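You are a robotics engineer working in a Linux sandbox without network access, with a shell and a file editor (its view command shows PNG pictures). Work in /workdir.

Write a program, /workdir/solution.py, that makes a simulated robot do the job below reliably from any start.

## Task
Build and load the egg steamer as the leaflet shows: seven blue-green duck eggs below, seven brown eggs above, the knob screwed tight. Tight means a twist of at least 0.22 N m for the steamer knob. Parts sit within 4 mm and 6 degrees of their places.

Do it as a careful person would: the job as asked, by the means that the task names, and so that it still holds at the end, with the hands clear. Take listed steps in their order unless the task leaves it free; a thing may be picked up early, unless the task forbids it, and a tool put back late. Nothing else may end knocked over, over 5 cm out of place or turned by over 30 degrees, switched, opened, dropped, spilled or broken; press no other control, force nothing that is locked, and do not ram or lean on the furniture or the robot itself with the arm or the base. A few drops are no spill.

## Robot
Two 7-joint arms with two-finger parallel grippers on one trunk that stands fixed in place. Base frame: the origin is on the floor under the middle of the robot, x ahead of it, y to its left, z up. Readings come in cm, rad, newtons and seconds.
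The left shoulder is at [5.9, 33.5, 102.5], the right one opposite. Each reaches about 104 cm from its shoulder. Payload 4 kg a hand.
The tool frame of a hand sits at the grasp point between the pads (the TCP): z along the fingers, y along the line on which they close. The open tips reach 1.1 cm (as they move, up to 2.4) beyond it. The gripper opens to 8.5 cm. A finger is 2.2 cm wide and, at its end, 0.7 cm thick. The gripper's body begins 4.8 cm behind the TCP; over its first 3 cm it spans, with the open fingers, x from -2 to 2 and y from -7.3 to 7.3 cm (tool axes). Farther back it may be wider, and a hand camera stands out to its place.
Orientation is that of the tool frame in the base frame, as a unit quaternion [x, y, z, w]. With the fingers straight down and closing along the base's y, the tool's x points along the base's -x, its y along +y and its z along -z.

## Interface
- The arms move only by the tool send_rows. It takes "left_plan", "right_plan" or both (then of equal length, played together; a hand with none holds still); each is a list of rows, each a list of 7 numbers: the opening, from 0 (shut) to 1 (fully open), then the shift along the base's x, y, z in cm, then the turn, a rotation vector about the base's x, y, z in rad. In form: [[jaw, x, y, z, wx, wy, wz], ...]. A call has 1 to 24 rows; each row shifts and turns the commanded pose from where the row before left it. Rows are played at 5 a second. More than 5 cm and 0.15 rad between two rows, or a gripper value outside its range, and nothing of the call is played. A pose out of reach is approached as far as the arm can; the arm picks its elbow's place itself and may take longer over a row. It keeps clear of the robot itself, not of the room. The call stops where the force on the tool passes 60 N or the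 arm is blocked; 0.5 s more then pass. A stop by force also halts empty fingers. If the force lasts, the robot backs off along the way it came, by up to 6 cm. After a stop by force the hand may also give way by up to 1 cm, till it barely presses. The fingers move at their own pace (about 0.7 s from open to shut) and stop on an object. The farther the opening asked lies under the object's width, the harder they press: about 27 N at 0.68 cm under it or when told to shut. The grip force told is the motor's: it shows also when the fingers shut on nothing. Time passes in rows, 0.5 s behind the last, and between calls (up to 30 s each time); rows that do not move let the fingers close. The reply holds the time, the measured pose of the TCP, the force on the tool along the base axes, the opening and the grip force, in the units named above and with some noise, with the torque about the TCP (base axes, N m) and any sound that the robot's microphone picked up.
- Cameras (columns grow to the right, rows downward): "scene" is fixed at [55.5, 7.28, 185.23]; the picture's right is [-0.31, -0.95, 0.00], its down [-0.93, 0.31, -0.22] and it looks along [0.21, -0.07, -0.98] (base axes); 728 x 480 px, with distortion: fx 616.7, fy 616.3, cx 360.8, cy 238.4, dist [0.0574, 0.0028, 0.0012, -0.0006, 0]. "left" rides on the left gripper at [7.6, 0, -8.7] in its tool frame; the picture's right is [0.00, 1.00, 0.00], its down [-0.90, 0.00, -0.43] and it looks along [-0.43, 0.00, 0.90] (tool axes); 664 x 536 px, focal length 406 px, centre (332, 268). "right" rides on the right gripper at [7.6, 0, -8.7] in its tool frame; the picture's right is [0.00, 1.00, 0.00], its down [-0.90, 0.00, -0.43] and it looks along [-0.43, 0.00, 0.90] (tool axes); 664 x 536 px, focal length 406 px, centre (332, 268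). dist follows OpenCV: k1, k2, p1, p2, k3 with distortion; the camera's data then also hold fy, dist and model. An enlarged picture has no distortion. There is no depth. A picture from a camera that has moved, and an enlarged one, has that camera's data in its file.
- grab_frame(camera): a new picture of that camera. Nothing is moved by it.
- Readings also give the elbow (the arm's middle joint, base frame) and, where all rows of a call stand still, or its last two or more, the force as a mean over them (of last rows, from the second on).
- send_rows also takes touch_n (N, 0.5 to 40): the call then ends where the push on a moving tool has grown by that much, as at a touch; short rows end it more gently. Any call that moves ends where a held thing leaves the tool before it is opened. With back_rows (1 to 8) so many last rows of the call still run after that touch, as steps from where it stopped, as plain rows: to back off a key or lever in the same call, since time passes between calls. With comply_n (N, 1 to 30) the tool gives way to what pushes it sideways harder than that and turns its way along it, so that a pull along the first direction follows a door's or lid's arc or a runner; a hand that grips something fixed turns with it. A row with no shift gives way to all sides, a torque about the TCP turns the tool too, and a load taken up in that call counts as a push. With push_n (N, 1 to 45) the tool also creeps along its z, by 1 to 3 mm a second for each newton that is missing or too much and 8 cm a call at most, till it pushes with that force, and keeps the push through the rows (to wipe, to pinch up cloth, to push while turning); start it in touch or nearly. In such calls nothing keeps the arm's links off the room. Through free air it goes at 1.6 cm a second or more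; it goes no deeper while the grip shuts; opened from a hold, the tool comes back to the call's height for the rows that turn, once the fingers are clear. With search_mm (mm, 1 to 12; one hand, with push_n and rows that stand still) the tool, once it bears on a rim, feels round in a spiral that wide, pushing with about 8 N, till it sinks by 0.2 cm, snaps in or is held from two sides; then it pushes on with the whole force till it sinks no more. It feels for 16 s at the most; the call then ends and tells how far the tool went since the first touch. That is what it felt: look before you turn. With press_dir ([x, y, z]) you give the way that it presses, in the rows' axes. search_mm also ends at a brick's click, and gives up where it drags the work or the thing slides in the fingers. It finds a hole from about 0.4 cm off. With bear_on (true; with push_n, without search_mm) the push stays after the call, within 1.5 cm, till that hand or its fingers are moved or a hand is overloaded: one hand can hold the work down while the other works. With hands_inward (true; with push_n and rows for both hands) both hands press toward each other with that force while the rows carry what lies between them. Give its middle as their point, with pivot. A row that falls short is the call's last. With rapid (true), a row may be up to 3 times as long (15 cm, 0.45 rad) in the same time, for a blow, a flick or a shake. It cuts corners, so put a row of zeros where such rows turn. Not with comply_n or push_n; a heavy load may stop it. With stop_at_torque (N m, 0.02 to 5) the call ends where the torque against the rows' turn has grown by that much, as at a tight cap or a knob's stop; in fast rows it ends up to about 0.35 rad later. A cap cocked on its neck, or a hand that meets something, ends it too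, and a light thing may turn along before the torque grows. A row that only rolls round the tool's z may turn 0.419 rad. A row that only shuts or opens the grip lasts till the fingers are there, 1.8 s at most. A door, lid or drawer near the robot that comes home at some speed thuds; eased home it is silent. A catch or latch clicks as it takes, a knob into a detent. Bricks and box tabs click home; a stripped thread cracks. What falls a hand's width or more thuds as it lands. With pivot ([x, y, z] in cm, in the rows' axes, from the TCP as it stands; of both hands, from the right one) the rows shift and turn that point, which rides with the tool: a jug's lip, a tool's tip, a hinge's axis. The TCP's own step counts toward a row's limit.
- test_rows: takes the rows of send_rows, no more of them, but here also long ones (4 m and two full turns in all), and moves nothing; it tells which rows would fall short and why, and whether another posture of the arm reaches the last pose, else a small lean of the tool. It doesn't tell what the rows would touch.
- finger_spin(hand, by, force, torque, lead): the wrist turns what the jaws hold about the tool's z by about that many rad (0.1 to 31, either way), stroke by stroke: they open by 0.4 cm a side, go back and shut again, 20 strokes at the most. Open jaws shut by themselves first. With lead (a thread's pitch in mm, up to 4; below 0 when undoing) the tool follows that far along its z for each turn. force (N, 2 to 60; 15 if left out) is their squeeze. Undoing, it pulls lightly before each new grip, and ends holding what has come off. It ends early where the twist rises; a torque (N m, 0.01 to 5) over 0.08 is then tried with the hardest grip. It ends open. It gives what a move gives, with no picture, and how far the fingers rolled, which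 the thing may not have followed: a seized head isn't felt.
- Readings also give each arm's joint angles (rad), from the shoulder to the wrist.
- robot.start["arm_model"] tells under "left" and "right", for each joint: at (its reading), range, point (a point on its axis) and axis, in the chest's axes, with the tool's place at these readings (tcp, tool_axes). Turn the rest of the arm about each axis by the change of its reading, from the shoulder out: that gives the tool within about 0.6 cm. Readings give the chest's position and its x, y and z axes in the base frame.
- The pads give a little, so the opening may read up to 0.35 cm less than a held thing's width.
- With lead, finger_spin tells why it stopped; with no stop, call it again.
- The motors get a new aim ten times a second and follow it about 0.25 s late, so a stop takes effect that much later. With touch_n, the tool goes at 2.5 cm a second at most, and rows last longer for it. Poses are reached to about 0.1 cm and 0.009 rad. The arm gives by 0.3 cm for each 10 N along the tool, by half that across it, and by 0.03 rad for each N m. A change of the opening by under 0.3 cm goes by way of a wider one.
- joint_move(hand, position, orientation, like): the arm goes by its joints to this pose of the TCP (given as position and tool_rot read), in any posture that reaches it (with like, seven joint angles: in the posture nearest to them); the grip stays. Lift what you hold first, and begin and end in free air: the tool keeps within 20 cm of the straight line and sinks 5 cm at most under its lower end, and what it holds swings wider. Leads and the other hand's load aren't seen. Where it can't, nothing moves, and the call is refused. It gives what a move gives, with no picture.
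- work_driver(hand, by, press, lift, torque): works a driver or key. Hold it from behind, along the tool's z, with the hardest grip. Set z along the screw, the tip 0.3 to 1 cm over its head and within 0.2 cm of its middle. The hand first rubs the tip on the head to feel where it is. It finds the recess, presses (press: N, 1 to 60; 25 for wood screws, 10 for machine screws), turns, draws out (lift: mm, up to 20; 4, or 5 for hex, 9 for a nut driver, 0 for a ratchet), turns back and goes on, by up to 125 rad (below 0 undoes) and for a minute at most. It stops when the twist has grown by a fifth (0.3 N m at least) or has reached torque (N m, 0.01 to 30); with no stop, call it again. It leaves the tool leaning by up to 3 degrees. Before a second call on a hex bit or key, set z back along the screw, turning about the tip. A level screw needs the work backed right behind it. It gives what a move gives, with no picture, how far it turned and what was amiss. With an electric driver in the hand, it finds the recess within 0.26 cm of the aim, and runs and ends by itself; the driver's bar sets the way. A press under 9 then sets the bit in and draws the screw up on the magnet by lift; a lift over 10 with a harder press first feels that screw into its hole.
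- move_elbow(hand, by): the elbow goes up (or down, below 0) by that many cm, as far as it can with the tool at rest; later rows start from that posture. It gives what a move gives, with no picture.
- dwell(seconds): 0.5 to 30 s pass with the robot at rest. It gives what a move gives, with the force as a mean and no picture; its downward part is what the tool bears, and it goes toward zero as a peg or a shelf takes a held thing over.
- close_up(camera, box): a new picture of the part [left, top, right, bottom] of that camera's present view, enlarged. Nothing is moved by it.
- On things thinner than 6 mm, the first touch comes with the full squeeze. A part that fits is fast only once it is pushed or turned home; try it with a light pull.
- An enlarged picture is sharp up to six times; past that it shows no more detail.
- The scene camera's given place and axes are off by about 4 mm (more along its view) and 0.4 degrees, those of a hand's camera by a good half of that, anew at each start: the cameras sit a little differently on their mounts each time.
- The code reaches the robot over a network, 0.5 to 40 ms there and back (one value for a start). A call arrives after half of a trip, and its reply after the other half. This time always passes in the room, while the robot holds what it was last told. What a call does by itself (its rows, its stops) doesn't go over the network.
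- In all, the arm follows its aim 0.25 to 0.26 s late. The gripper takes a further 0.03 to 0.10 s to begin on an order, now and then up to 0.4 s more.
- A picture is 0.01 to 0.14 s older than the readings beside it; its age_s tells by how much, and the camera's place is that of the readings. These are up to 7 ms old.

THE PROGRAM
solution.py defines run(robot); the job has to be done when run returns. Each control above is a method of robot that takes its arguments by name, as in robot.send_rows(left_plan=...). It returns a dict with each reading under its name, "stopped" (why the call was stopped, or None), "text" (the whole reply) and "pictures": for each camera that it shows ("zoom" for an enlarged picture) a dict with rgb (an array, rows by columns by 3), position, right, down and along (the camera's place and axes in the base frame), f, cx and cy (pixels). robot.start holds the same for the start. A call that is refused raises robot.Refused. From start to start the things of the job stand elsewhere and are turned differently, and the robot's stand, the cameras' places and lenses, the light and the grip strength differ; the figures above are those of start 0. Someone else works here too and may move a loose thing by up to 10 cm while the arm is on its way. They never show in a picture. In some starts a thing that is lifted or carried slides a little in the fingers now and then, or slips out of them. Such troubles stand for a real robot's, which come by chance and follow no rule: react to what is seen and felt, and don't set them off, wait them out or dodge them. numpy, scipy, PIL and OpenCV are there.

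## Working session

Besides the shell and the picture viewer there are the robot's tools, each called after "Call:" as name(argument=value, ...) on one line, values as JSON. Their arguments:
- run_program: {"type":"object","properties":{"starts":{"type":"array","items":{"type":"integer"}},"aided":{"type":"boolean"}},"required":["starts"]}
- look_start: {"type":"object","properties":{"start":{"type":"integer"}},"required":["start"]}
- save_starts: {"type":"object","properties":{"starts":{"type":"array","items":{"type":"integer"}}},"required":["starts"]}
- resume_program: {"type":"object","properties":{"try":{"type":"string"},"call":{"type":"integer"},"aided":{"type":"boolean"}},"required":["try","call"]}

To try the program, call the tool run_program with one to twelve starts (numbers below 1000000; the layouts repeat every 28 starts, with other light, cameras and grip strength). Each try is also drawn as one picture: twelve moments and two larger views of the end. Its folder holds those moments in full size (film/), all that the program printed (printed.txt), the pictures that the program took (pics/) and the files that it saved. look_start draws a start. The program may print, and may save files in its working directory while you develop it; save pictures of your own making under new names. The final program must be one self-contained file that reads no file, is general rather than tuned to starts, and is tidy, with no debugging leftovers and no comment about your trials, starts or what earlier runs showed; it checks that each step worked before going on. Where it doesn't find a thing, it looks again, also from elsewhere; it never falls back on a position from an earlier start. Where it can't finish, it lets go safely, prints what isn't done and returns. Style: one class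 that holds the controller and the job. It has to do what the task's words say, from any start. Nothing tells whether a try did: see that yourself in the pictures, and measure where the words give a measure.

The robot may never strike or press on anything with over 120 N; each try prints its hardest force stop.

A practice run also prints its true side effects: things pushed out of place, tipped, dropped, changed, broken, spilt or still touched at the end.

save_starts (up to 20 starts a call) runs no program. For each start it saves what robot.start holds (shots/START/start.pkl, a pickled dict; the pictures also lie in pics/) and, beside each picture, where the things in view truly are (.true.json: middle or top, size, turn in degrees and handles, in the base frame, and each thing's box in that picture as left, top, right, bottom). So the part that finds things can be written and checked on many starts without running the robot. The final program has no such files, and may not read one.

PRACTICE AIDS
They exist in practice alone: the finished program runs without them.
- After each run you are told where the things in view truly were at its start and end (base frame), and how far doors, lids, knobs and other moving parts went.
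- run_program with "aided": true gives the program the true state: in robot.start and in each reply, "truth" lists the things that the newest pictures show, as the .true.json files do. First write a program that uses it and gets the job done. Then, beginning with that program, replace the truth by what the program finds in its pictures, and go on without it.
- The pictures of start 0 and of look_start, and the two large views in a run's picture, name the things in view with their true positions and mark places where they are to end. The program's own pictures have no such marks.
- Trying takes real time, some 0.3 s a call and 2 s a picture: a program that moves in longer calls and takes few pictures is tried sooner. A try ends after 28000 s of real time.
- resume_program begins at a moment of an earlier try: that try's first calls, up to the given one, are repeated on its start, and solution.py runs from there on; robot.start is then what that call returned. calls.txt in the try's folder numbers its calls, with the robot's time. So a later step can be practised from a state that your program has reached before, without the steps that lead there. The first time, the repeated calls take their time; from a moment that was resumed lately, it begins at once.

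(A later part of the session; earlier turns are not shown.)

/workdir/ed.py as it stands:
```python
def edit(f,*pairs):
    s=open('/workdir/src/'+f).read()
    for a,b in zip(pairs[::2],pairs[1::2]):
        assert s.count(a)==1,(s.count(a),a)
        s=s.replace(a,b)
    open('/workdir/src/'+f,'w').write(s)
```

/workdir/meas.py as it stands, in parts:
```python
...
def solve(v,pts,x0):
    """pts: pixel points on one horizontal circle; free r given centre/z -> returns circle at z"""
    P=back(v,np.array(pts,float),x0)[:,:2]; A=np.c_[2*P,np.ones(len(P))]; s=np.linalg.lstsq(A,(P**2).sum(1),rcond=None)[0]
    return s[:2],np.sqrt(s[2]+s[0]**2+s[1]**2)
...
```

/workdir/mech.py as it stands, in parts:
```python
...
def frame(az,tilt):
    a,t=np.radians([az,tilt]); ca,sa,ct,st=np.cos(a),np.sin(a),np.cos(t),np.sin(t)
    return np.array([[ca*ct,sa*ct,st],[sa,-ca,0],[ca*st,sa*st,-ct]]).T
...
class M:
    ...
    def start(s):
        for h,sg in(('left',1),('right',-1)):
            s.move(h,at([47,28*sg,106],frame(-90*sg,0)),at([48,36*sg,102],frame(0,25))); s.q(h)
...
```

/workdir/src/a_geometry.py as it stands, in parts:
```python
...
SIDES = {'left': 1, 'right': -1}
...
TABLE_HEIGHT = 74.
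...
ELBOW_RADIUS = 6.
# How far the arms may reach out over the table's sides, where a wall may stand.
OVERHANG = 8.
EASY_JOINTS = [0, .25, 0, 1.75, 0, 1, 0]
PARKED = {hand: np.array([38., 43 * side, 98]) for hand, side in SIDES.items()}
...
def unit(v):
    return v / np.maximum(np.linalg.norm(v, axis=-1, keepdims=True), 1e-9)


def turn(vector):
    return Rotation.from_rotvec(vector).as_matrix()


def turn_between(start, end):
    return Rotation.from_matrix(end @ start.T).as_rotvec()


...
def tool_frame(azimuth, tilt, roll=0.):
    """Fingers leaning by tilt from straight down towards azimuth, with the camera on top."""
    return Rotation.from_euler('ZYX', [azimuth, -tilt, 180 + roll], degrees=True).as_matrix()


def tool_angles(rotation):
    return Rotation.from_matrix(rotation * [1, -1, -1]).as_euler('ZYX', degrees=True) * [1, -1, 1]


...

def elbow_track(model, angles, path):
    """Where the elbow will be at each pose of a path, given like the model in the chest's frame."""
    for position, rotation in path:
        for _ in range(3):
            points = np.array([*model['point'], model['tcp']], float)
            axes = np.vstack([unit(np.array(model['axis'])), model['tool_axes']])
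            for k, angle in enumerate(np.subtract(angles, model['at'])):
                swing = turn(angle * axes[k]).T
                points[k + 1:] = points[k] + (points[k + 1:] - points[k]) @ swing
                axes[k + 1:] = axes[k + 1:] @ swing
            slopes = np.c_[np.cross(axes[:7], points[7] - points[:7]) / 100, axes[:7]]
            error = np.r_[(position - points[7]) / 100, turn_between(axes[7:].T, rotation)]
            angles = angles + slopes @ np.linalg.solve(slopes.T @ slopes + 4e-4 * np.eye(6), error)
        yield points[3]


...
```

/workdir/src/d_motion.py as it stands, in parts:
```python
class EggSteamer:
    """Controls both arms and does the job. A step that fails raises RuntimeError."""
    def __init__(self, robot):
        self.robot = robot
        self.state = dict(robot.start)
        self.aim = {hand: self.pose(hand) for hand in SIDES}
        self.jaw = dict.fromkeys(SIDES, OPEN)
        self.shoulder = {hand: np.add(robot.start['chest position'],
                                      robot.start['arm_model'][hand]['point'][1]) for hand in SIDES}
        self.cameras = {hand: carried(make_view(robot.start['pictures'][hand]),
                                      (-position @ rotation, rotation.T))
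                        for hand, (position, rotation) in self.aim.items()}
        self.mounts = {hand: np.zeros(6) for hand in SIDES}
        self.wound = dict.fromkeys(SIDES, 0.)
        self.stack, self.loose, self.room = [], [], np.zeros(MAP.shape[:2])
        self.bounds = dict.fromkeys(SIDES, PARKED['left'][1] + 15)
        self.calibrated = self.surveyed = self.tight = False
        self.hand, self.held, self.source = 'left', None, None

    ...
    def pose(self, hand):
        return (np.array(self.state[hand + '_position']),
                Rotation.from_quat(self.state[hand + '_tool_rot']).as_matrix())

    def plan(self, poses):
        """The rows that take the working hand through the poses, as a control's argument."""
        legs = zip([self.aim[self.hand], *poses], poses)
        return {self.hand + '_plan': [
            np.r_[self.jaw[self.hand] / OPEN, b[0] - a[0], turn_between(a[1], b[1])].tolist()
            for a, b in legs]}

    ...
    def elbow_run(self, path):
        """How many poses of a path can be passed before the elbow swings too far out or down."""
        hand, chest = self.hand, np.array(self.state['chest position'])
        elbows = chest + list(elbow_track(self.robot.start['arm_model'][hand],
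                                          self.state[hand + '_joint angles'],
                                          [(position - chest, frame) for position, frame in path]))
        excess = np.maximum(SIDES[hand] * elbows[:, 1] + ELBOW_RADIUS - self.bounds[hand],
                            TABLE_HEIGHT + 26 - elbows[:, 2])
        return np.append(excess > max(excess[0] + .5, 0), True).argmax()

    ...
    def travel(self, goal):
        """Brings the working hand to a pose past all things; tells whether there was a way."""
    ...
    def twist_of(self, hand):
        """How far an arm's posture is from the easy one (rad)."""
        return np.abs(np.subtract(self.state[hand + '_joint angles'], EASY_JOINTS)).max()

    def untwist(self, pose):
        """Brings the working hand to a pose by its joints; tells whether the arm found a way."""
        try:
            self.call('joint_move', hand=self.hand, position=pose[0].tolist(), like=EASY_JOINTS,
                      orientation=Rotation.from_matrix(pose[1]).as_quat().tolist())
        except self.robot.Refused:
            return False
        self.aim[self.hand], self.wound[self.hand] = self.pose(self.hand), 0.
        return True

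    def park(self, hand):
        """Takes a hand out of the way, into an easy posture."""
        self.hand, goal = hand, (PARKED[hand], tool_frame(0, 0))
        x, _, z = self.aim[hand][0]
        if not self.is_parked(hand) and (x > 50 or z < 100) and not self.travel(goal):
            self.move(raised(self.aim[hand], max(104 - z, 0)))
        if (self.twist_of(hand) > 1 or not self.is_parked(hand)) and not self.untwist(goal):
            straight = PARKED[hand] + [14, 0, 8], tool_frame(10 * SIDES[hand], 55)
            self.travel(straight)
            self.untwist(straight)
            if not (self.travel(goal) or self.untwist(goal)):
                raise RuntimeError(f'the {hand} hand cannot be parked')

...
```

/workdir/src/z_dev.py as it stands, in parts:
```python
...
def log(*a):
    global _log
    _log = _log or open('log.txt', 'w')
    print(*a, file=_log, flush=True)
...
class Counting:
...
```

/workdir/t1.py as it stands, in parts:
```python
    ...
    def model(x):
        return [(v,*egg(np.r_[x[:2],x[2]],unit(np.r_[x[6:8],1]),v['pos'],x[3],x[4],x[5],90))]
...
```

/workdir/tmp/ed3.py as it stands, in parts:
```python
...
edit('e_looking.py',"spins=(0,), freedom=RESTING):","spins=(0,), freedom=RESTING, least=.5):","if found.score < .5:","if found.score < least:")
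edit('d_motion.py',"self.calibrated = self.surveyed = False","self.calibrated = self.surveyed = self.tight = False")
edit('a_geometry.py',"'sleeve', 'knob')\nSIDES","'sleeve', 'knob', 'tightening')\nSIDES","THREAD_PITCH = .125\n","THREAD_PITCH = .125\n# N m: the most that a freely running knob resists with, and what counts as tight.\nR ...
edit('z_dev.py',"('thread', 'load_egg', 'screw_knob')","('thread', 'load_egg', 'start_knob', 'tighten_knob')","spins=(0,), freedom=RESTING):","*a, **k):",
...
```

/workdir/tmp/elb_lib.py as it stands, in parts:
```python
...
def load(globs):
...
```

```bash
cd /workdir && cat src/z_dev.py; cat tmp/x_faults.py; cat tmp/x_survey.py; cat tmp/elb_lib.py tmp/elb_fit.py; cat lib.py; cat tr lg sv al; ls runs | tail -30
```

```text
# ======== development only ========
import pickle, time, os
np.set_printoptions(precision=2, suppress=True, linewidth=200)
_log = None
def log(*a):
    global _log
    _log = _log or open('log.txt', 'w')
    print(*a, file=_log, flush=True)
def wrapm(name, after=None, before=None):
    f = getattr(EggSteamer, name)
    def g(self, *a, **k):
        if before: before(self, *a, **k)
        r = f(self, *a, **k)
        if after: after(self, r, *a, **k)
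        return r
    setattr(EggSteamer, name, g)
def lean(t): return round(float(np.degrees(np.arccos(min(1, abs(t.frame[2, 2]))))), 1)
def _call(self, r, control, **k):
    self.n = getattr(self, 'n', 0) + 1
    s, h = self.state, self.hand
    if control == 'dwell' and k['seconds'] == .5:
        d = np.linalg.norm(self.pose(h)[0] - self._p[0]), np.degrees(np.linalg.norm(turn_between(self.pose(h)[1], self._p[1])))
        if d[0] > .03 or d[1] > .08: log(f'  settled {d[0]:.2f} cm {d[1]:.2f} deg')
        return
    if control in ('close_up', 'grab_frame'): log(f"  t={s['t']} {control} {k.get('camera')}"); return
    extra = {a: b for a, b in k.items() if not a.endswith('_plan') and a not in ('position', 'orientation', 'like')}
    n = len(k.get(h + '_plan', []))
    notes = [(l[:40] if 'touch_n' in k else l[:400]) for l in s['text'].split('\n') if not l.startswith(('t:', 'left_', 'right_', 'chest', 'truth', 'left joints', 'right joints'))]
    log(f"  t={s['t']} {control[:5]} {h[0]} n={n} {np.array(s[h+'_position'])} {tool_angles(self.pose(h)[1]).round()} F{s[h+'_wrist_force']} T{s[h+'_wrist_torque']} w{s[h+'_gripper_width']} g{s[h+'_grip_force']} q{np.round(s[h+'_joint angles'],1)} e{np.round(s[h+'_elbow'])}", extra or '', notes or '')
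wrapm('call', _call, lambda self, *a, **k: setattr(self, '_p', self.pose(self.hand)))
def _look(self, view, balls=None):
    self.nv = getattr(self, 'nv', 0) + 1
    if SAVE_VIEWS:
        pickle.dump(dict(view=changed(view, rgb=view.rgb.astype('u1'), shade=None, fields={}), loose=self.loose, stack=self.stack, held=self.held, pose=self.pose(self.hand), balls=balls, t=self.state['t']), open(f'v{self.nv:03d}.pkl', 'wb'))
    log(f'  view {self.nv}')
wrapm('look', _look)
def show_truth(self, names=('',)):
    for t in self.state.get('truth') or []:
        if any(n in t['name'] for n in names): log('    T', t['name'], t['centre'], 'yaw', t['yaw'], 'tilt', t['tilt'])
_locate = locate
def locate(*a, **k):
    global LAST
    LAST = _locate(*a, **k); return LAST
def _find(self, found, thing, view, span, *a, **k):
    log(f'    find {thing.kind} score {found.score:.2f} at {found.middle} d {found.middle - thing.middle} turn {np.degrees(turn_between(thing.frame, found.frame))}')
wrapm('find', _find)
def _survey(self, r, kinds):
    log('survey', self.bounds, self.mounts)
    for t in self.stack + self.loose: log(f'    S {t.kind} {t.middle} yaw {bearing(t.frame[:, 2 if is_lying(t) else 0]):.0f} lean {lean(t)} score {t.score:.2f}')
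wrapm('survey', _survey)
_readings = readings_of
def readings_of(view, point, kinds):
    r = _readings(view, point, kinds)
    log('    speck', point, [(p.kind, lean(p), round(float(p.middle[2]), 1), round(float(p.score), 2)) for p in sorted(r, key=lambda p: -p.score)[:4]])
    return r
_tri = triangulated
def triangulated(part, views):
    r = _tri(part, views); log(f'      tri {part.kind} {lean(part)} {part.score:.2f} -> {r.middle} lean {lean(r)} score {r.score:.2f}'); return r
wrapm('read_part', lambda self, r, s: log('    read', s.middle, [(p.kind, p.middle, lean(p), round(float(p.score), 2)) for p in r]))
wrapm('resistance', lambda self, r, k: log(f'    resist {r:.3f}'))
wrapm('travel', lambda self, r, goal: r or log('    NO WAY', self.hand, goal[0], tool_angles(goal[1])))
SAVE_VIEWS = True
def _review(self, r, view):
    log(f'    hold {self.held.kind} {self._h0.middle} score {LAST.score:.2f} -> d {self.held.middle - self._h0.middle} turn {np.degrees(turn_between(self._h0.frame, self.held.frame))}')
wrapm('review_hold', _review, lambda self, view: setattr(self, '_h0', self.held))
def _best(self, o, options):
    if hasattr(o, 'hold'): log(f"    grasp {o.thing.kind} {o.hand} cost {o.cost:.2f} jaw {o.jaw:.1f} hold {o.hold.middle} tilt {np.degrees(np.arccos(-o.hold.frame[2,2])):.0f} of {sum(p.cost < np.inf for p in options)}")
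    if hasattr(o, 'offset'): log(f"    offset {o.offset} cost {o.cost:.2f}")
wrapm('go_to_best', _best)
def _step(self, *a):
    k = len(STEPS) - len(self.to_do())
    log(f"STEP {self.to_do()[0]} {k} t={self.state['t']} wall={time.time() - T0:.0f} call={self.robot.count}")
    light = lambda v: changed(v, rgb=None, shade=None, fields={})
    d = dict(vars(self), robot=self.robot.count, state={a: b for a, b in self.state.items() if a not in ('pictures', 'truth')}, cameras={n: light(v) for n, v in self.cameras.items()})
    pickle.dump(d, open(f'state_{k}_{self.robot.count}.pkl', 'wb'))
    self._kind = self.to_do()[0]
    if k >= STOP_AT_STEP: raise SystemExit
class Counting:
    def __init__(self, robot, count=0): self._r, self.count, self.start, self.Refused = robot, count, robot.start, robot.Refused
    def __getattr__(self, name):
        def f(**k):
            self.count += 1
            return getattr(self._r, name)(**k)
        return f
RESUME = None
STOP_AT_STEP = 99
def run(robot):
    if RESUME:
        import base64, zlib
        job = EggSteamer.__new__(EggSteamer); vars(job).update(pickle.loads(zlib.decompress(base64.b64decode(RESUME))))
        job.robot = Counting(robot, job.robot); job.state.update(robot.start)
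    else: job = EggSteamer(Counting(robot))
    show_truth(job)
    try: job.do_job()
    except SystemExit: print('stopped for development')
    log('END')
    if 'truth' in robot.start:
        job.call('grab_frame', camera='scene'); show_truth(job)
def _after(self, r, *a):
    if 'truth' in self.robot.start and self.to_do()[:1] != (self._kind,):
        self.call('grab_frame', camera='scene'); show_truth(self)
for _n in ('thread', 'load_egg', 'start_knob', 'tighten_knob'): wrapm(_n, _after, _step)
def _safe(self):
    import traceback, sys
    log('TROUBLE', traceback.format_exc().strip().split('\n')[-1], 'last fit', LAST.kind, LAST.middle, round(float(LAST.score), 2), [f.name for f in traceback.extract_tb(sys.exc_info()[2]) if f.name != 'g'])
    if STOP_AT_TROUBLE: raise SystemExit
wrapm('make_safe', None, _safe)
T0 = time.time()
STOP_AT_TROUBLE = False


# ---- development: made-up faults, to exercise the recovery
_rng, _done = None, set()
def _rand(self):
    global _rng
    _rng = _rng or np.random.default_rng(int(abs(np.sum(self.robot.start['left_wrist_force']) * 1e3 + self.robot.start['left_position'][0] * 1e4)))
    return _rng.random()
def _resurvey(self):
    k = len(self.to_do())
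    if self.surveyed and ('s', k) not in _done:
        _done.add(('s', k))
        if _rand(self) < P_SURVEY:
            log('FAULT resurvey', len(STEPS) - k); self.surveyed = False
wrapm('do_step', None, _resurvey)
def _drop(self, r, options):
    k = len(self.to_do())
    if ('d', k) not in _done:
        _done.add(('d', k))
        if _rand(self) < (P_EGG if 'egg' in self.held.kind else P_DROP):
            log('FAULT drop', self.held.kind)
            w = grip_width(self.held); self.grip(w + .7); self.grip(w - .8); self.check_hold()
wrapm('pick', _drop)
wrapm('count_eggs', lambda self, r, plate, view: log('    count', self._n, '->', len(plate.eggs)), lambda self, plate, view: setattr(self, '_n', len(plate.eggs)))
P_SURVEY, P_DROP, P_EGG = .4, .6, .08
def _stop_after_survey(self, r, kinds):
    if len(kinds) > 1:
        raise SystemExit
wrapm('survey', _stop_after_survey)
STOP_AT_TROUBLE = True
from lib import *
import re,sys
st=pickle.load(open(glob.glob('shots/*/start.pkl')[0],'rb'))
M=st['arm_model']; chest=np.array(st['chest position'])
pat=re.compile(r't=(\S+) (send_|move_|joint) (l|r) n=(\d+) \[(.*?)\] \[(.*?)\] F.* q\[(.*?)\] e\[(.*?)\] (.*)')
def load(globs):
    rows=[]
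    for d in sorted(sum([glob.glob('runs/'+g) for g in globs],[])):
        last={}
        for l in open(d+'/log.txt'):
            m=pat.search(l)
            if not m: continue
            f=lambda s: np.array(s.split(),float)
            h=m[3]; cur=SimpleNamespace(run=d[5:],t=m[1],kind=m[2],h=h,hand='left' if h=='l' else 'right',n=int(m[4]),p=f(m[5]),a=f(m[6]),q=f(m[7]),e=f(m[8]),rest=m[9],prev=last.get(h))
            last[h]=cur; rows.append(cur)
    return rows
out=lambda r: r.e[1]*(1 if r.h=='l' else -1)
def paths(r):
    a=(r.prev.p,tool_frame(*r.prev.a)); b=(r.p,tool_frame(*r.a))
    res=[]
    for lift,pull in product((0,3,6,10,15,21),(0,7,14)):
        p=arch(a,b,lift,pull,r.prev.a[0])
        if len(paced([a,*p],4.))==r.n: res.append(((lift,pull),p))
    return res
from lib import *
st=pickle.load(open(glob.glob('shots/*/start.pkl')[0],'rb')); M=st['arm_model']
data=pickle.load(open('tmp/elb_data.pkl','rb'))
I=np.array([d[0] for d in data]); H=[d[1] for d in data]
Q0=np.array([d[2] for d in data]); P=np.array([d[3] for d in data]); F=np.array([d[4] for d in data]); E=np.array([d[5] for d in data]); Q1=np.array([d[6] for d in data])
S=np.array([1 if h=='left' else -1 for h in H])
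pts=np.array([[*M[h]['point'],M[h]['tcp']] for h in H],float); axs=np.array([np.vstack([unit(np.array(M[h]['axis'],float)),M[h]['tool_axes']]) for h in H]); at=np.array([M[h]['at'] for h in H]); rng=np.array(M['left']['range'])
def fk(q):
    p,a=pts.copy(),axs.copy()
    for k in range(7):
        R=Rotation.from_rotvec((q-at)[:,k:k+1]*a[:,k]).as_matrix().transpose(0,2,1)
        p[:,k+1:]=p[:,k:k+1]+(p[:,k+1:]-p[:,k:k+1])@R; a[:,k+1:]=a[:,k+1:]@R
    return p,a
def sim(W=np.ones(7),damp=.02,k=0,rest=np.zeros(7),its=3,rot=1,clip=False,up=0):
    q=Q0.copy()
    for j in range(24):
        for _ in range(its):
            p,a=fk(q); J=np.concatenate([np.cross(a[:,:7],p[:,7:]-p[:,:7])/100,rot*a[:,:7]],2).transpose(0,2,1)
            e=np.c_[(P[:,j]-p[:,7])/100,rot*Rotation.from_matrix(F[:,j]@a[:,7:]).as_rotvec()]
            Ji=(W[:,None]*J.transpose(0,2,1))@np.linalg.inv((J*W)@J.transpose(0,2,1)+damp**2*np.eye(6))
            g=k*(rest-q)
            if up: g=g+up*np.c_[np.cross(a[:,:3],p[:,3:4]-p[:,:3])[:,:,2]/100,np.zeros((len(q),4))]
            q=q+(Ji@e[...,None])[...,0]+((np.eye(7)-Ji@J)@g[...,None])[...,0]
            if clip: q=np.clip(q,*rng.T)
    return q,fk(q)[0][:,3]
def score(**k):
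    q,e=sim(**k); d=np.linalg.norm(e-E,axis=1)
    best=np.array([d[I==i].min() for i in np.unique(I)])
    return best
if __name__=='__main__':
    for k in [dict(),dict(damp=.05),dict(damp=.1),dict(damp=.2,its=6),dict(damp=.005),dict(clip=True),dict(rot=.3),dict(rot=.3,damp=.05),dict(W=np.array([1,1,1,1,.3,.3,.3])),dict(W=np.array([1,1,1,1,3,3,3])),dict(k=.01),dict(k=.03),dict(k=.003)]:
        b=score(**k); print(k,np.percentile(b,[25,50,75,90,99]).round(1),b.mean().round(2),flush=True)
import glob,os,pickle,json,time
_here=os.path.dirname(os.path.abspath(__file__))
open(_here+'/tmp/all.py','w').write(''.join(open(_f).read() for _f in sorted(glob.glob(_here+'/src/[a-w]_*.py')))); exec(compile(open(_here+'/tmp/all.py').read(),_here+'/tmp/all.py','exec'))
np.set_printoptions(precision=2,suppress=True,linewidth=170)
from off import start_pic,start_truth
def load_pic(f):
    j=json.load(open(f[:-4]+'.json')); j['rgb']=cv2.imread(f)[...,::-1].copy(); return j
def overlay(view,things,scale=2,text=True):
    im=cv2.resize(np.clip(view.rgb,0,255).astype('u1')[...,::-1],None,fx=scale,fy=scale,interpolation=cv2.INTER_CUBIC)
    for t in things:
        _,px,_,seen=traced(view,t)
        for p,s in zip(px,seen):
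            if s: cv2.circle(im,tuple(np.clip((p+.5)*scale*8-4,-1e5,1e5).astype(int).tolist()),8,(255,0,255),-1,cv2.LINE_AA,3)
        if text: cv2.putText(im,f'{t.kind[:5]} {t.score:.2f}',tuple(np.clip(project(view,t.middle)*scale,-1e5,1e5).astype(int).tolist()),0,.4,(0,255,255),1,cv2.LINE_AA)
    return im
def load_view(run,n):
    d=pickle.load(open(f'runs/{run}/v{n:03d}.pkl','rb')); v=d['view']; v.rgb=v.rgb.astype('f4'); v.shade=cv2.GaussianBlur(np.log(v.rgb+25),(0,0),.8); v.heeded=np.ones(v.rgb.shape[:2],'u1'); return SimpleNamespace(**d)
def sheet(ims,cols,out='tmp/m1.png',w=620):
    ims=[cv2.resize(i,None,fx=min(w/i.shape[1],w*.81/i.shape[0]),fy=min(w/i.shape[1],w*.81/i.shape[0]),interpolation=cv2.INTER_AREA) for i in ims]
    h=max(i.shape[0] for i in ims); M=np.zeros((h*((len(ims)+cols-1)//cols),w*cols,3),'u1')
    for k,i in enumerate(ims): M[k//cols*h:k//cols*h+i.shape[0],k%cols*w:k%cols*w+i.shape[1]]=i
    cv2.imwrite(out,M)
#!/bin/bash
# tr run before after : log lines round each trouble
grep -v "^    S \|^    T \|close_up\|^survey" /workdir/runs/$1/log.txt | sed "s/send_ //; s/'stopped in row \([0-9]*\)[^]]\{0,22\}\([^]]*\)/STOP \1 \2/; s/ g[0-9.]* / /; s/  */ /g; s/[{}']//g" | grep -B${2:-8} -A${3:-0} "^TROUBLE" | cut -c1-${4:-230}
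#!/bin/bash
# lg run step_regex [sed range] : compact log of a step (Q=1 keeps joints)
grep -v "^    S \|^    T \|close_up\|settled\|^survey" /workdir/runs/$1/log.txt | awk -v p="^STEP $2" '/^STEP/{on=($0~p)} on' | sed "s/send_ //; s/'stopped in row \([0-9]*\)[^]]\{0,22\}\([^]]*\)/STOP \1 \2/; s/ g[0-9.]* / /; s/  */ /g; s/[{}']//g" | { [ -n "$Q" ] && cat || sed 's/ q\[[^]]*\]//; s/ e\[[^]]*\]//'; } | cut -c1-${W:-190} | sed -n "${3:-1,60}p"
#!/bin/bash
# sv run : survey results per start
for d in /workdir/runs/$1_*; do echo -n "${d##*start}: "; grep "    read\|NO WAY\|TROUBLE" $d/log.txt | sed "s/array(//; s/[][()',]//g; s/ spacer//; s/  */ /g" | awk '/read/{ if (NF<6) printf "none(%s %s) | ",$2,$3; else printf "%s %.1f %.1f %.1f L%s %s | ",$5,$6,$7,$8,$9,$10; next} {printf "%s | ",substr($0,1,40)}'; echo -n "eggs "; tac $d/log.txt | sed '/^survey/q' | grep -c " egg"; done
#!/usr/bin/env python3
# al RUNPREFIX : egg alignment (upper less lower, degrees) at each truth listing with hen eggs on top
import sys, re, glob, numpy as np
for d in sorted(glob.glob(f'/workdir/runs/{sys.argv[1]}*')):
    blocks, cur, step = [], [], ''
    for l in open(d + '/log.txt'):
        m = re.match(r'\s+T (.*?) \[(.*?)\] yaw (\S+) tilt (\S+)', l)
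        if m: cur.append((m[1], np.array(eval(m[2])), float(m[4])))
        else:
            if cur: blocks.append((step, cur)); cur = []
            if l.startswith(('STEP', 'END')): step = l.split(' t=')[0].strip()
    if cur: blocks.append((step, cur))
    out = []
    for step, b in blocks:
        foot = [p for n, p, t in b if 'foot' in n]
        hens = [p for n, p, t in b if n == 'hen egg' and p[2] > 84]
        ducks = [p for n, p, t in b if n == 'duck egg' and 78.4 < p[2]]
        if not foot or len(hens) < 3 or len(ducks) < 3: continue
        ang = lambda ps: np.angle(np.mean([np.exp(7j * np.arctan2(*(p - foot[0])[1::-1])) for p in ps]))
        e = np.degrees(np.angle(np.exp(1j * (ang(hens) - ang(ducks))))) / 7
        out.append(f"{step.replace('STEP ', '')}: {e:+.1f} (low {np.degrees(ang(ducks))/7:+.1f}; {len(ducks)}/{len(hens)}; tilt {max(t for n, p, t in b if 'egg' in n and n != 'egg plate'):.0f})")
    print(d.split('/')[-1], ' | '.join(out))
026_start113
026_start114
026_start115
026_start116
026_start117
026_start118
026_start119
026_start120
026_start121
026_start123
026_start125
027_start60
027_start64
027_start66
027_start68
028_start64
029_start141
029_start151
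030_start143
030_start151
031_start168
031_start169
031_start170
031_start171
031_start173
031_start174
032_start175
032_start177
032_start178
032_start181
```

```bash
cd /workdir && ./mk && for r in 032_start178 032_start175; do echo == $r; grep -n "leant\|force\b.*N" runs/$r/printed.txt | head; grep -n "passed 60\|stopped in row" runs/$r/log.txt | grep -v "touch_n\|stop_at_torque" | cut -c1-420; done; ls tmp/*.py; python3 - <<'E'
import pickle,glob
st=pickle.load(open(glob.glob('/workdir/shots/*/start.pkl')[0],'rb'))
print(st['arm_model']['left']['range']); print(st['arm_model']['right']['range'])
E
```

```text
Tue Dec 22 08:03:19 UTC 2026
== 032_start178
322:  t=397.1 send_ l n=3 [78.56 -4.95 93.59] [-28.  53.   0.] F[0.6, -0.3, 1.3] T[0.01, 0.0, 0.0] w2.41 g39.7 q[ 0.5  0.8  0.   1.3 -0.2  0.   0.2] e[ 34.  19. 130.] {'push_n': 4, 'search_mm': 3, 'press_dir': [0, 0, -1]} ['the left tool went since the first touch: [-0.17, 0.02, -1.6]', 'stopped in row 3 (left hand): it sank and bears again, or is held from two sides; the commanded pose is now the measured one']
505:  t=691.1 send_ l n=14 [38.2  42.17 98.94] [-2.  1.  2.] F[-0.6, 0.0, -0.2] T[0.02, 0.0, 0.02] w8.5 g0.0 q[-1.2  1.  -2.   1.9 -2.2 -1.7  2.3] e[ 19.  66. 126.]  ['the left upper arm leant on something, up to 95 N', 'hardest press of base, trunk or arm so far: 94 N', 'stops so far: 1', 'stopped in row 14 (left hand): the arm was blocked (upper arm on something outside); the commanded pose is now the measured one'
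767:  t=1120.5 send_ l n=12 [47.72 25.99 90.49] [-50.  48.   2.] F[0.0, 0.9, -0.3] T[0.0, 0.0, -0.01] w8.49 g0.0 q[ 1.9 -0.9  1.8  2.4 -1.4 -0.2  2.5] e[ 17.  64. 128.]  ['the left upper arm leant on something, up to 119 N', 'hardest press of base, trunk or arm so far: 116 N', 'stops so far: 2', 'stopped in row 12 (left hand): the arm was blocked (upper arm on something outside); the commanded pose is now the measure
1267:  t=1824.4 send_ r n=3 [78.98 -5.74 93.95] [21. 52.  0.] F[-0.7, -0.5, 0.7] T[0.01, 0.06, -0.02] w2.55 g39.7 q[ 0.3  0.8 -0.   1.5 -0.1 -0.   0.1] e[ 34. -24. 133.] {'push_n': 4, 'search_mm': 3, 'press_dir': [0, 0, -1]} ['the right tool went since the first touch: [-0.04, -0.05, -0.95]', 'hardest press of base, trunk or arm so far: 116 N', 'stops so far: 2', 'stopped in row 3 (right hand): it sank and bears agai
1269:  t=1832.5 send_ r n=3 [79.01 -5.66 87.46] [22. 52. -0.] F[0.5, -0.5, 0.8] T[-0.01, -0.05, 0.02] w2.55 g39.6 q[ 0.3  0.9 -0.1  1.5 -0.1 -0.1  0.1] e[ 37. -23. 129.] {'push_n': 4, 'search_mm': 3, 'press_dir': [0, 0, -1]} ['the right tool went since the first touch: [0.0, 0.06, -6.49]', 'hardest press of base, trunk or arm so far: 116 N', 'stops so far: 2', 'stopped in row 3 (right hand): it sank and bears again, 
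== 032_start175
249:  t=379.1 send_ l n=14 [55.39 16.46 85.64] [-63.  61.   1.] F[0.2, -0.5, 0.1] T[0.01, -0.01, -0.02] w8.51 g0.1 q[-0.9  1.3 -1.1  2.1 -0.3 -0.   1.8] e[ 30.  65. 115.]  ['the left upper arm leant on something, up to 57 N', 'hardest press of base, trunk or arm so far: 48 N', 'stops so far: 1', 'stopped in row 13 (left hand): the arm was blocked (upper arm on something outside); the commanded pose is now the measure
386:  t=599.3 send_ l n=14 [55.   17.12 84.92] [-62.  59.   1.] F[0.1, 0.2, 0.3] T[0.0, 0.04, -0.01] w8.51 g0.1 q[-0.9  1.3 -1.1  2.1 -0.3 -0.1  1.8] e[ 30.  65. 116.]  ['the left upper arm leant on something, up to 67 N', 'hardest press of base, trunk or arm so far: 66 N', 'stops so far: 2', 'stopped in row 13 (left hand): the arm was blocked; the commanded pose is now the measured one']
1982:  t=2866.5 send_ l n=3 [73.87 -3.35 90.65] [-29.  53.   0.] F[0.9, 0.0, 0.7] T[0.03, -0.02, 0.05] w2.12 g19.4 q[ 0.5  0.8 -0.   1.6 -0.  -0.2  0. ] e[ 33.  19. 132.] {'push_n': 4, 'search_mm': 3, 'press_dir': [0, 0, -1]} ['the left tool went since the first touch: [-0.09, 0.02, -4.51]', 'hardest press of base, trunk or arm so far: 66 N', 'stops so far: 2', 'stopped in row 3 (left hand): it sank and bears again, 
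2123:  t=3064.4 send_ l n=3 [74.37 -4.02 94.32] [ 7. 45.  0.] F[0.8, 0.2, 0.5] T[-0.04, -0.02, 0.01] w3.56 g22.6 q[ 1.   0.9  0.6  1.1  0.2  0.6 -1. ] e[ 26.   6. 127.] {'push_n': 4, 'search_mm': 3, 'press_dir': [0, 0, -1]} ['the left tool went since the first touch: [0.01, -0.01, 0.0]', 'hardest press of base, trunk or arm so far: 66 N', 'stops so far: 2', 'stopped in row 3 (left hand): it sank and bears again, or i
tmp/all.py
tmp/e.py
tmp/e1.py
tmp/e2.py
tmp/e_cinch.py
tmp/ed1.py
tmp/ed2.py
tmp/ed3.py
tmp/elb_fit.py
tmp/elb_lib.py
tmp/resume.py
tmp/t_ba.py
tmp/t_c2.py
tmp/t_c3.py
tmp/t_c4.py
tmp/t_cal.py
tmp/t_col.py
tmp/t_d.py
tmp/t_dk.py
tmp/t_e.py
tmp/t_el.py
tmp/t_elb.py
tmp/t_elb2.py
tmp/t_elb3.py
tmp/t_elb4.py
tmp/t_elb5.py
tmp/t_elb6.py
tmp/t_elb7.py
tmp/t_elb8.py
tmp/t_ext.py
tmp/t_f.py
tmp/t_g.py
tmp/t_ik.py
tmp/t_k.py
tmp/t_k2.py
tmp/t_k3.py
tmp/t_k4.py
tmp/t_l.py
tmp/t_leaf.py
tmp/t_p.py
tmp/t_plan.py
tmp/t_q.py
tmp/t_r.py
tmp/t_r2.py
tmp/t_r3.py
tmp/t_rod.py
tmp/t_rp.py
tmp/t_s.py
tmp/t_s2.py
tmp/t_sp.py
tmp/t_sur.py
tmp/t_v.py
tmp/t_wall.py
tmp/t_x.py
tmp/x.py
tmp/x_data1.py
tmp/x_data2.py
tmp/x_faults.py
tmp/x_knob.py
tmp/x_probe.py
tmp/x_survey.py
[[-3.05433, 3.05433], [-2.19911, 2.19911], [-3.05433, 3.05433], [0.03491, 2.53073], [-3.05433, 3.05433], [-2.04204, 2.04204], [-3.05433, 3.05433]]
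[[-3.05433, 3.05433], [-2.19911, 2.19911], [-3.05433, 3.05433], [0.03491, 2.53073], [-3.05433, 3.05433], [-2.04204, 2.04204], [-3.05433, 3.05433]]
```

```bash
cd /workdir && cat tmp/t_elb8.py; sed -n 496,506p runs/032_start178/log.txt | cut -c1-250; echo; sed -n 757,768p runs/032_start178/log.txt | cut -c1-250; echo; sed -n 240,250p runs/032_start175/log.txt | cut -c1-250
```

```text
import sys; sys.path.insert(0,'tmp')
from elb_fit import *
q=Q0.copy(); T=[q]; EL=[fk(q)[1-1][:,3]]
for j in range(24):
    for _ in range(3):
        p,a=fk(q); J=np.concatenate([np.cross(a[:,:7],p[:,7:]-p[:,:7])/100,a[:,:7]],2).transpose(0,2,1)
        e=np.c_[(P[:,j]-p[:,7])/100,Rotation.from_matrix(F[:,j]@a[:,7:]).as_rotvec()]
        q=q+(J.transpose(0,2,1)@np.linalg.inv(J@J.transpose(0,2,1)+.05**2*np.eye(6))@e[...,None])[...,0]
    T.append(q); EL.append(fk(q)[0][:,3])
T=np.array(T); EL=np.array(EL); e=EL[-1]; d=np.linalg.norm(e-E,axis=1)
best=np.array([np.where(I==i)[0][d[I==i].argmin()] for i in np.unique(I)])
best=best[S[best]*E[best,1]>45]
o=S*(E[:,1]-e[:,1]); dq=np.abs(np.diff(T,axis=0)).max(2)
def rep(name,doubt):
    r=(o-doubt)[best]; print(name,'resid',np.percentile(r,[50,90,97,99,100]).round(1),'n>4:',(r>4).sum(),'doubt',np.percentile(doubt[best],[25,50,75,90]).round(1))
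rep('none',0*o)
for m in (.3,.45,.6):
    cr=(np.abs(T[1:,:,4:])>rng[4:,1]-m).any(2)
    for c in (2,3,4): rep(f'count m{m} c{c}',c*cr.sum(0))
for c in (2,3,4): rep(f'wrist travel c{c}',c*np.abs(np.diff(T[:,:,4:],axis=0)).max(2).sum(0))
for c in (1.5,2.5): rep(f'both c{c}',c*np.abs(np.diff(T[:,:,4:],axis=0)).max(2).sum(0)+3*(np.abs(T[1:,:,4:])>rng[4:,1]-.45).any(2).sum(0))
      tri sleeve 25.0 0.55 -> [76.85 14.09 76.23] lean 17.8 score 0.45
      tri long spacer 25.0 0.50 -> [75.44 13.23 75.78] lean 29.0 score 0.28
      tri sleeve 90.0 0.42 -> [77.24 14.57 74.68] lean 87.2 score 0.31
    read [77.5  15.25 77.15] [('sleeve', array([76.22, 13.83, 76.22]), 0.0, 0.77)]
  t=680.2 send_ l n=14 [45.78  9.1  84.34] [16. 65. -0.] F[-0.4, -0.9, -0.2] T[0.02, 0.0, 0.04] w8.5 g0.1 q[ 0.7  1.1 -0.7  2.2 -1.4 -1.7  0.1] e[ 34.  10. 123.]  
  settled 0.04 cm 0.00 deg
  t=681.2 close_up left
  view 50
    speck [55.25 11.25 77.15] [('long spacer', 0.0, 77.0, 0.8), ('long spacer', 25.0, 77.2, 0.46)]
  t=691.1 send_ l n=14 [38.2  42.17 98.94] [-2.  1.  2.] F[-0.6, 0.0, -0.2] T[0.02, 0.0, 0.02] w8.5 g0.0 q[-1.2  1.  -2.   1.9 -2.2 -1.7  2.3] e[ 19.  66. 126.]  ['the left upper arm leant on something, up to 95 N', 'hardest press of base, trunk or a
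  t=695.5 move_ l n=0 [38.19 42.2  98.87] [-2.  1.  1.] F[-0.3, 0.2, 0.8] T[-0.05, 0.02, -0.02] w8.5 g0.0 q[-1.3  0.4 -1.3  1.9 -2.7 -1.1  3. ] e[  9.  47. 142.] {'hand': 'left', 'by': 25} ['left hand out of reach, approached as far as the arm can: r

  settled 0.02 cm 0.10 deg
  t=1087.0 close_up left
  view 76
    speck [55.25 11.5  77.15] [('long spacer', 0.0, 77.0, 0.8), ('long spacer', 25.0, 77.2, 0.46), ('long spacer', 90.0, 75.2, 0.36)]
  t=1092.6 move_ l n=0 [45.71  9.19 84.29] [15. 65.  0.] F[-0.6, -0.3, -0.5] T[-0.01, -0.01, -0.04] w8.49 g0.0 q[ 1.1  0.9 -0.1  2.2 -1.5 -1.2  0. ] e[ 21.   4. 129.] {'hand': 'left', 'by': 25} ['left hand out of reach, approached as far as the arm c
  t=1097.8 send_ l n=14 [38.13 42.99 98.01] [ 0.  0. -0.] F[0.6, 0.1, -0.2] T[-0.02, 0.03, -0.01] w8.49 g0.0 q[ 1.7 -0.5  1.6  2.  -2.6 -1.2  2.9] e[ 10.  52. 140.]  ['hardest press of base, trunk or arm so far: 94 N', 'stops so far: 1']
  t=1102.0 send_ l n=10 [ 52.    43.02 106.01] [10. 55. -0.] F[-0.3, -0.2, -1.0] T[0.01, 0.01, 0.01] w8.49 g0.1 q[-0.1 -0.   0.1  2.3 -2.6  0.1  2.7] e[  4.  33. 145.]  ['hardest press of base, trunk or arm so far: 94 N', 'stops so far: 1']
  t=1110.2 joint l n=0 [ 51.99  43.09 105.97] [10. 55. -0.] F[0.0, 0.2, 1.1] T[-0.02, -0.03, 0.01] w8.49 g0.1 q[ 0.6 -0.1  0.8  2.4 -3.   0.1  3.1] e[  4.  35. 144.] {'hand': 'left'} ['hardest press of base, trunk or arm so far: 94 N', 'stops so far:
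  t=1113.7 send_ l n=10 [38.03 43.04 97.97] [ 0. -0.  0.] F[0.6, 0.9, 0.4] T[0.01, 0.04, 0.0] w8.49 g0.1 q[ 1.7 -0.5  1.6  2.  -2.6 -1.2  2.9] e[ 10.  51. 140.]  ['hardest press of base, trunk or arm so far: 94 N', 'stops so far: 1']
  t=1115.6 move_ l n=0 [38.02 43.03 97.97] [ 0. -0.  0.] F[0.1, 0.6, -0.1] T[0.01, 0.01, 0.0] w8.49 g0.0 q[ 1.7 -0.4  1.8  2.  -2.7 -1.1  3. ] e[ 10.  47. 142.] {'hand': 'left', 'by': 25} ['left hand out of reach, approached as far as the arm can: ro
  t=1120.5 send_ l n=12 [47.72 25.99 90.49] [-50.  48.   2.] F[0.0, 0.9, -0.3] T[0.0, 0.0, -0.01] w8.49 g0.0 q[ 1.9 -0.9  1.8  2.4 -1.4 -0.2  2.5] e[ 17.  64. 128.]  ['the left upper arm leant on something, up to 119 N', 'hardest press of base, trunk
  t=1125.2 send_ l n=11 [38.01 42.92 97.96] [-0.  0.  0.] F[0.2, -0.3, 1.0] T[0.0, 0.01, -0.04] w8.49 g0.1 q[ 1.7 -0.6  1.5  2.  -2.5 -1.3  2.7] e[ 11.  57. 137.]  ['hardest press of base, trunk or arm so far: 116 N', 'stops so far: 2']

  view 25
      tri long spacer 0.0 0.82 -> [59.86  2.36 77.47] lean 0.6 score 0.79
      tri sleeve 0.0 0.80 -> [59.92  2.34 77.79] lean 3.0 score 0.41
      tri short spacer 25.0 0.54 -> [60.19  0.85 77.83] lean 19.9 score 0.33
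      tri sleeve 25.0 0.51 -> [60.    1.76 78.23] lean 12.8 score 0.27
      tri long spacer 25.0 0.46 -> [60.25  1.39 77.68] lean 21.0 score 0.37
    read [61.    0.75 77.15] [('long spacer', array([59.86,  2.36, 77.47]), 0.6, 0.79)]
  t=363.6 send_ l n=15 [37.92 43.02 98.1 ] [ 0. -0.  0.] F[-0.4, -0.3, 0.1] T[-0.03, 0.02, 0.0] w8.51 g0.1 q[-1.3  0.8 -1.8  1.9 -2.3 -1.5  2.5] e[ 14.  63. 131.]  
  t=373.6 joint l n=0 [38. 43. 98.] [-0. -0. -0.] F[-0.7, 0.3, 1.1] T[-0.04, -0.04, -0.04] w8.51 g0.1 q[-0.3  0.1  0.   1.9 -0.   1.1  0.3] e[ 12.  35. 144.] {'hand': 'left'} 
  t=379.1 send_ l n=14 [55.39 16.46 85.64] [-63.  61.   1.] F[0.2, -0.5, 0.1] T[0.01, -0.01, -0.02] w8.51 g0.1 q[-0.9  1.3 -1.1  2.1 -0.3 -0.   1.8] e[ 30.  65. 115.]  ['the left upper arm leant on something, up to 57 N', 'hardest press of base, trun
  t=383.7 send_ l n=10 [ 56.62 -13.01  84.48] [-42.  65.  -0.] F[-0.2, 0.1, 0.4] T[0.0, 0.0, 0.03] w8.51 g0.2 q[-0.   1.6 -1.3  2.  -0.3 -1.2  1.5] e[ 48.  34. 104.]  ['hardest press of base, trunk or arm so far: 48 N', 'stops so far: 1']
```

```bash
cd /workdir && cat > tmp/e_elb.py <<'E'
from ed import edit
edit('a_geometry.py', '''def elbow_track(model, angles, path):
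    """Where the elbow will be at each pose of a path, given like the model in the chest's frame."""
    for position, rotation in path:
        for _ in range(3):
            points = np.array([*model['point'], model['tcp']], float)
            axes = np.vstack([unit(np.array(model['axis'])), model['tool_axes']])
            for k, angle in enumerate(np.subtract(angles, model['at'])):
                swing = turn(angle * axes[k]).T
                points[k + 1:] = points[k] + (points[k + 1:] - points[k]) @ swing
                axes[k + 1:] = axes[k + 1:] @ swing
            slopes = np.c_[np.cross(axes[:7], points[7] - points[:7]) / 100, axes[:7]]
            error = np.r_[(position - points[7]) / 100, turn_between(axes[7:].T, rotation)]
            angles = angles + slopes @ np.linalg.solve(slopes.T @ slopes + 4e-4 * np.eye(6), error)
        yield points[3]
''', '''def arm_at(model, angles):
    """A point on each joint's axis, those axes, and the tool's pose."""
    points = np.array([*model['point'], model['tcp']]) + model['chest']
    axes = np.vstack([unit(np.array(model['axis'])), model['tool_axes']])
    for k, angle in enumerate(np.subtract(angles, model['at'])):
        swing = turn(angle * axes[k]).T
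        points[k + 1:] = points[k] + (points[k + 1:] - points[k]) @ swing
        axes[k + 1:] = axes[k + 1:] @ swing
    return points[:7], axes[:7], (points[7], axes[7:].T)


def postures(model, angles, path):
    """The joint angles with which an arm is likely to pass each pose of a path."""
    for position, rotation in path:
        for _ in range(3):
            points, axes, tool = arm_at(model, angles)
            slopes = np.c_[np.cross(axes, tool[0] - points) / 100, axes]
            error = np.r_[(position - tool[0]) / 100, turn_between(tool[1], rotation)]
            angles = angles + slopes @ np.linalg.solve(slopes.T @ slopes + .0025 * np.eye(6), error)
        yield angles
''', 'OVERHANG = 8.', 'OVERHANG = 6.')
edit('d_motion.py', '''        self.shoulder = {hand: np.add(robot.start['chest position'],
                                      robot.start['arm_model'][hand]['point'][1]) for hand in SIDES}
''', '''        self.arms = {hand: dict(robot.start['arm_model'][hand], chest=robot.start['chest position'])
                     for hand in SIDES}
        self.shoulder = {hand: arm_at(arm, arm['at'])[0][1] for hand, arm in self.arms.items()}
''', '''        """How many poses of a path can be passed before the elbow swings too far out or down."""
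        hand, chest = self.hand, np.array(self.state['chest position'])
        elbows = chest + list(elbow_track(self.robot.start['arm_model'][hand],
                                          self.state[hand + '_joint angles'],
                                          [(position - chest, frame) for position, frame in path]))
        excess = np.maximum(SIDES[hand] * elbows[:, 1] + ELBOW_RADIUS - self.bounds[hand],
                            TABLE_HEIGHT + 26 - elbows[:, 2])
''', '''        """How many poses of a path can be passed before the elbow may swing too far out or down.

        Its place is the less certain, the more the wrist turns and the nearer it is to its limits.
        """
        hand, arm, now = self.hand, self.arms[self.hand], self.joints(self.hand)
        angles = np.array([now, *postures(arm, now, path)])
        elbows = np.array([arm_at(arm, posture)[0][3] for posture in angles[1:]])
        cramped = (np.abs(angles) > np.array(arm['range'])[:, 1] - .45)[1:, 4:].any(1)
        doubt = np.cumsum(3 * cramped + 2 * np.abs(np.diff(angles, axis=0))[:, 4:].max(1))
        excess = np.maximum(SIDES[hand] * elbows[:, 1] + doubt + ELBOW_RADIUS - self.bounds[hand],
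                            TABLE_HEIGHT + 26 - elbows[:, 2])
''', '''    def plan(self, poses):''', '''    def joints(self, hand):
        return np.array(self.state[hand + '_joint angles'])

    def plan(self, poses):''', '''np.abs(np.subtract(self.state[hand + '_joint angles'], EASY_JOINTS)).max()''', '''np.abs(self.joints(hand) - EASY_JOINTS).max()''',
'''    def untwist(self, pose):''', '''    def untwist(self, pose, like=EASY_JOINTS):''', 'like=EASY_JOINTS,\n', 'like=list(like),\n',
'''            straight = PARKED[hand] + [14, 0, 8], tool_frame(10 * SIDES[hand], 55)
            self.travel(straight)
            self.untwist(straight)
            if not (self.travel(goal) or self.untwist(goal)):
''', '''            for wrist in (self.joints(hand)[4:] * [1, 0, 1], np.zeros(3)):
                straight = np.r_[EASY_JOINTS[:4], wrist]
                self.untwist(arm_at(self.arms[hand], straight)[2], straight.tolist())
            if not (self.untwist(goal) or self.travel(goal)):
''')
E
./py tmp/e_elb.py; sed -i 's/like=list(like),/like=like,/' src/d_motion.py
cat > tmp/x_twist.py <<'E'

def run(robot):
    job = EggSteamer(Counting(robot))
    for hand in SIDES:
        job.park(hand)
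    for hand, side in SIDES.items():
        job.hand = hand
        m = np.array([side, 1, side, 1, side, 1, side])
        for target in ([1.7, -.5, 1.6, 2, -2.6, -1.2, 2.9], [-1.3, .4, -1.3, 1.9, -2.7, -1.1, 3.], [.5, .3, .4, 1.9, 2.6, -1.2, -2.], [1.1, .6, -.1, 2.0, -1.5, -1.2, 0]):
            target = m * target
            log('TWIST', hand, target)
            s0 = np.r_[EASY_JOINTS[:4], 0, 0, 0]; s1 = np.r_[EASY_JOINTS[:4], target[4:] * [1, 0, 1]]
            for q in (s0, s1, (s1 + target) / 2, target):
                p = arm_at(job.arms[hand], q)[2]
                if p[0][2] < 96: log('too low', p[0]); break
                log('   ok' if job.untwist(p, q.tolist()) else '   refused')
            log('UNTWIST')
            for wrist in (job.joints(hand)[4:] * [1, 0, 1], np.zeros(3)):
                straight = np.r_[EASY_JOINTS[:4], wrist]
                job.untwist(arm_at(job.arms[hand], straight)[2], straight.tolist()) or log('   refused')
            job.park(hand)
E
./mk tmp/x_twist.py; cat > tmp/t.py <<'E'
from lib import *
st=pickle.load(open(glob.glob('shots/*/start.pkl')[0],'rb'))
arm=dict(st['arm_model']['left'],chest=st['chest position'])
print(arm_at(arm,arm['at'])[0][1], np.add(st['chest position'], arm['point'][1]))
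for q in ([0,.25,0,1.75,0,0,0],[1.7, -.5, 1.6, 2, -2.6, -1.2, 2.9], [-1.3, .4, -1.3, 1.9, -2.7, -1.1, 3.], [.5, .3, .4, 1.9, 2.6, -1.2, -2.], [1.1, .6, -.1, 2.0, -1.5, -1.2, 0]):
    p,a,t=arm_at(arm,q); print(t[0],tool_angles(t[1]),p[3])
E
./py tmp/t.py
```

```text
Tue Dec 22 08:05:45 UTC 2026
[  5.94  33.54 102.47] [  5.94  33.54 102.47]
[ 73.16  32.88 117.28] [-0.   65.41 -0.  ] [ 16.43  33.54 143.24]
[36.79 42.7  97.18] [-4.48 -0.96  0.11] [  9.73  52.3  139.71]
[39.84 43.81 98.35] [-1.21  3.74  0.57] [  9.28  48.52 141.47]
[37.02 14.85 96.46] [-54.47  10.8  -21.75] [ 17.42  27.44 142.59]
[ 50.43  -0.06 100.28] [ 70.79  52.1  -57.74] [ 17.25  12.13 137.23]
```

Call:
run_program(starts=[178], aided=true)

```text
start 178: the program ran to its end; ended at 398 s after 110 calls; force stops 0; side effects: none; picture: runs/033_start178/film.png
truly, at the start (base frame, cm): steamer foot middle [79.8, -5.6, 83.1], turned -94.0 degrees; short spacer middle [65.4, 4.0, 75.1], turned 50.0 degrees; duck egg middle [55.6, 34.8, 77.8], turned 10.0 degrees; duck egg middle [55.8, 28.6, 77.8], turned -8.0 degrees; duck egg middle [55.9, 22.4, 77.8], turned 10.0 degrees; duck egg middle [56.0, 16.2, 77.8], turned 25.0 degrees; duck egg middle [61.3, 31.8, 77.9], turned 8.0 degrees; duck egg middle [61.4, 25.6, 77.8], turned -179.0 degrees; duck egg middle [61.5, 19.4, 77.9], turned -5.0 degrees; egg plate middle [79.5, 28.8, 75.0], turned -79.0 degrees; long spacer middle [54.5, 9.9, 76.7], turned -17.0 degrees; hen egg middle [62.5, -23.7, 77.4], turned 82.0 degrees; hen egg middle [61.7, -29.8, 77.5], turned -51.0 degrees; hen egg middle [60.9, -36.0, 77.5], turned 35.0 degrees; hen egg middle [60.0, -42.1, 77.4], turned -154.0 degrees; hen egg middle [67.7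, -27.5, 77.5], turned 12.0 degrees
truly, at the end (base frame, cm): steamer foot middle [79.8, -5.6, 83.1], turned -94.0 degrees; short spacer middle [65.4, 4.0, 75.1], turned 50.0 degrees; duck egg middle [55.6, 34.8, 77.8], turned 10.0 degrees; duck egg middle [55.8, 28.6, 77.8], turned -8.0 degrees; duck egg middle [55.9, 22.4, 77.8], turned 10.0 degrees; duck egg middle [56.0, 16.2, 77.8], turned 25.0 degrees; duck egg middle [61.3, 31.8, 77.9], turned 8.0 degrees; duck egg middle [61.4, 25.6, 77.8], turned -179.0 degrees; duck egg middle [61.5, 19.4, 77.9], turned -5.0 degrees; egg plate middle [79.5, 28.8, 75.0], turned -79.0 degrees; long spacer middle [54.5, 9.9, 76.7], turned -17.0 degrees; hen egg middle [62.5, -23.7, 77.4], turned 82.0 degrees; hen egg middle [61.7, -29.8, 77.5], turned -51.0 degrees; hen egg middle [60.9, -36.0, 77.5], turned 35.0 degrees; hen egg middle [60.0, -42.1, 77.4], turned -154.0 degrees; hen egg middle [67.7, -27.5, 77.5], turned 12.0 degrees
```

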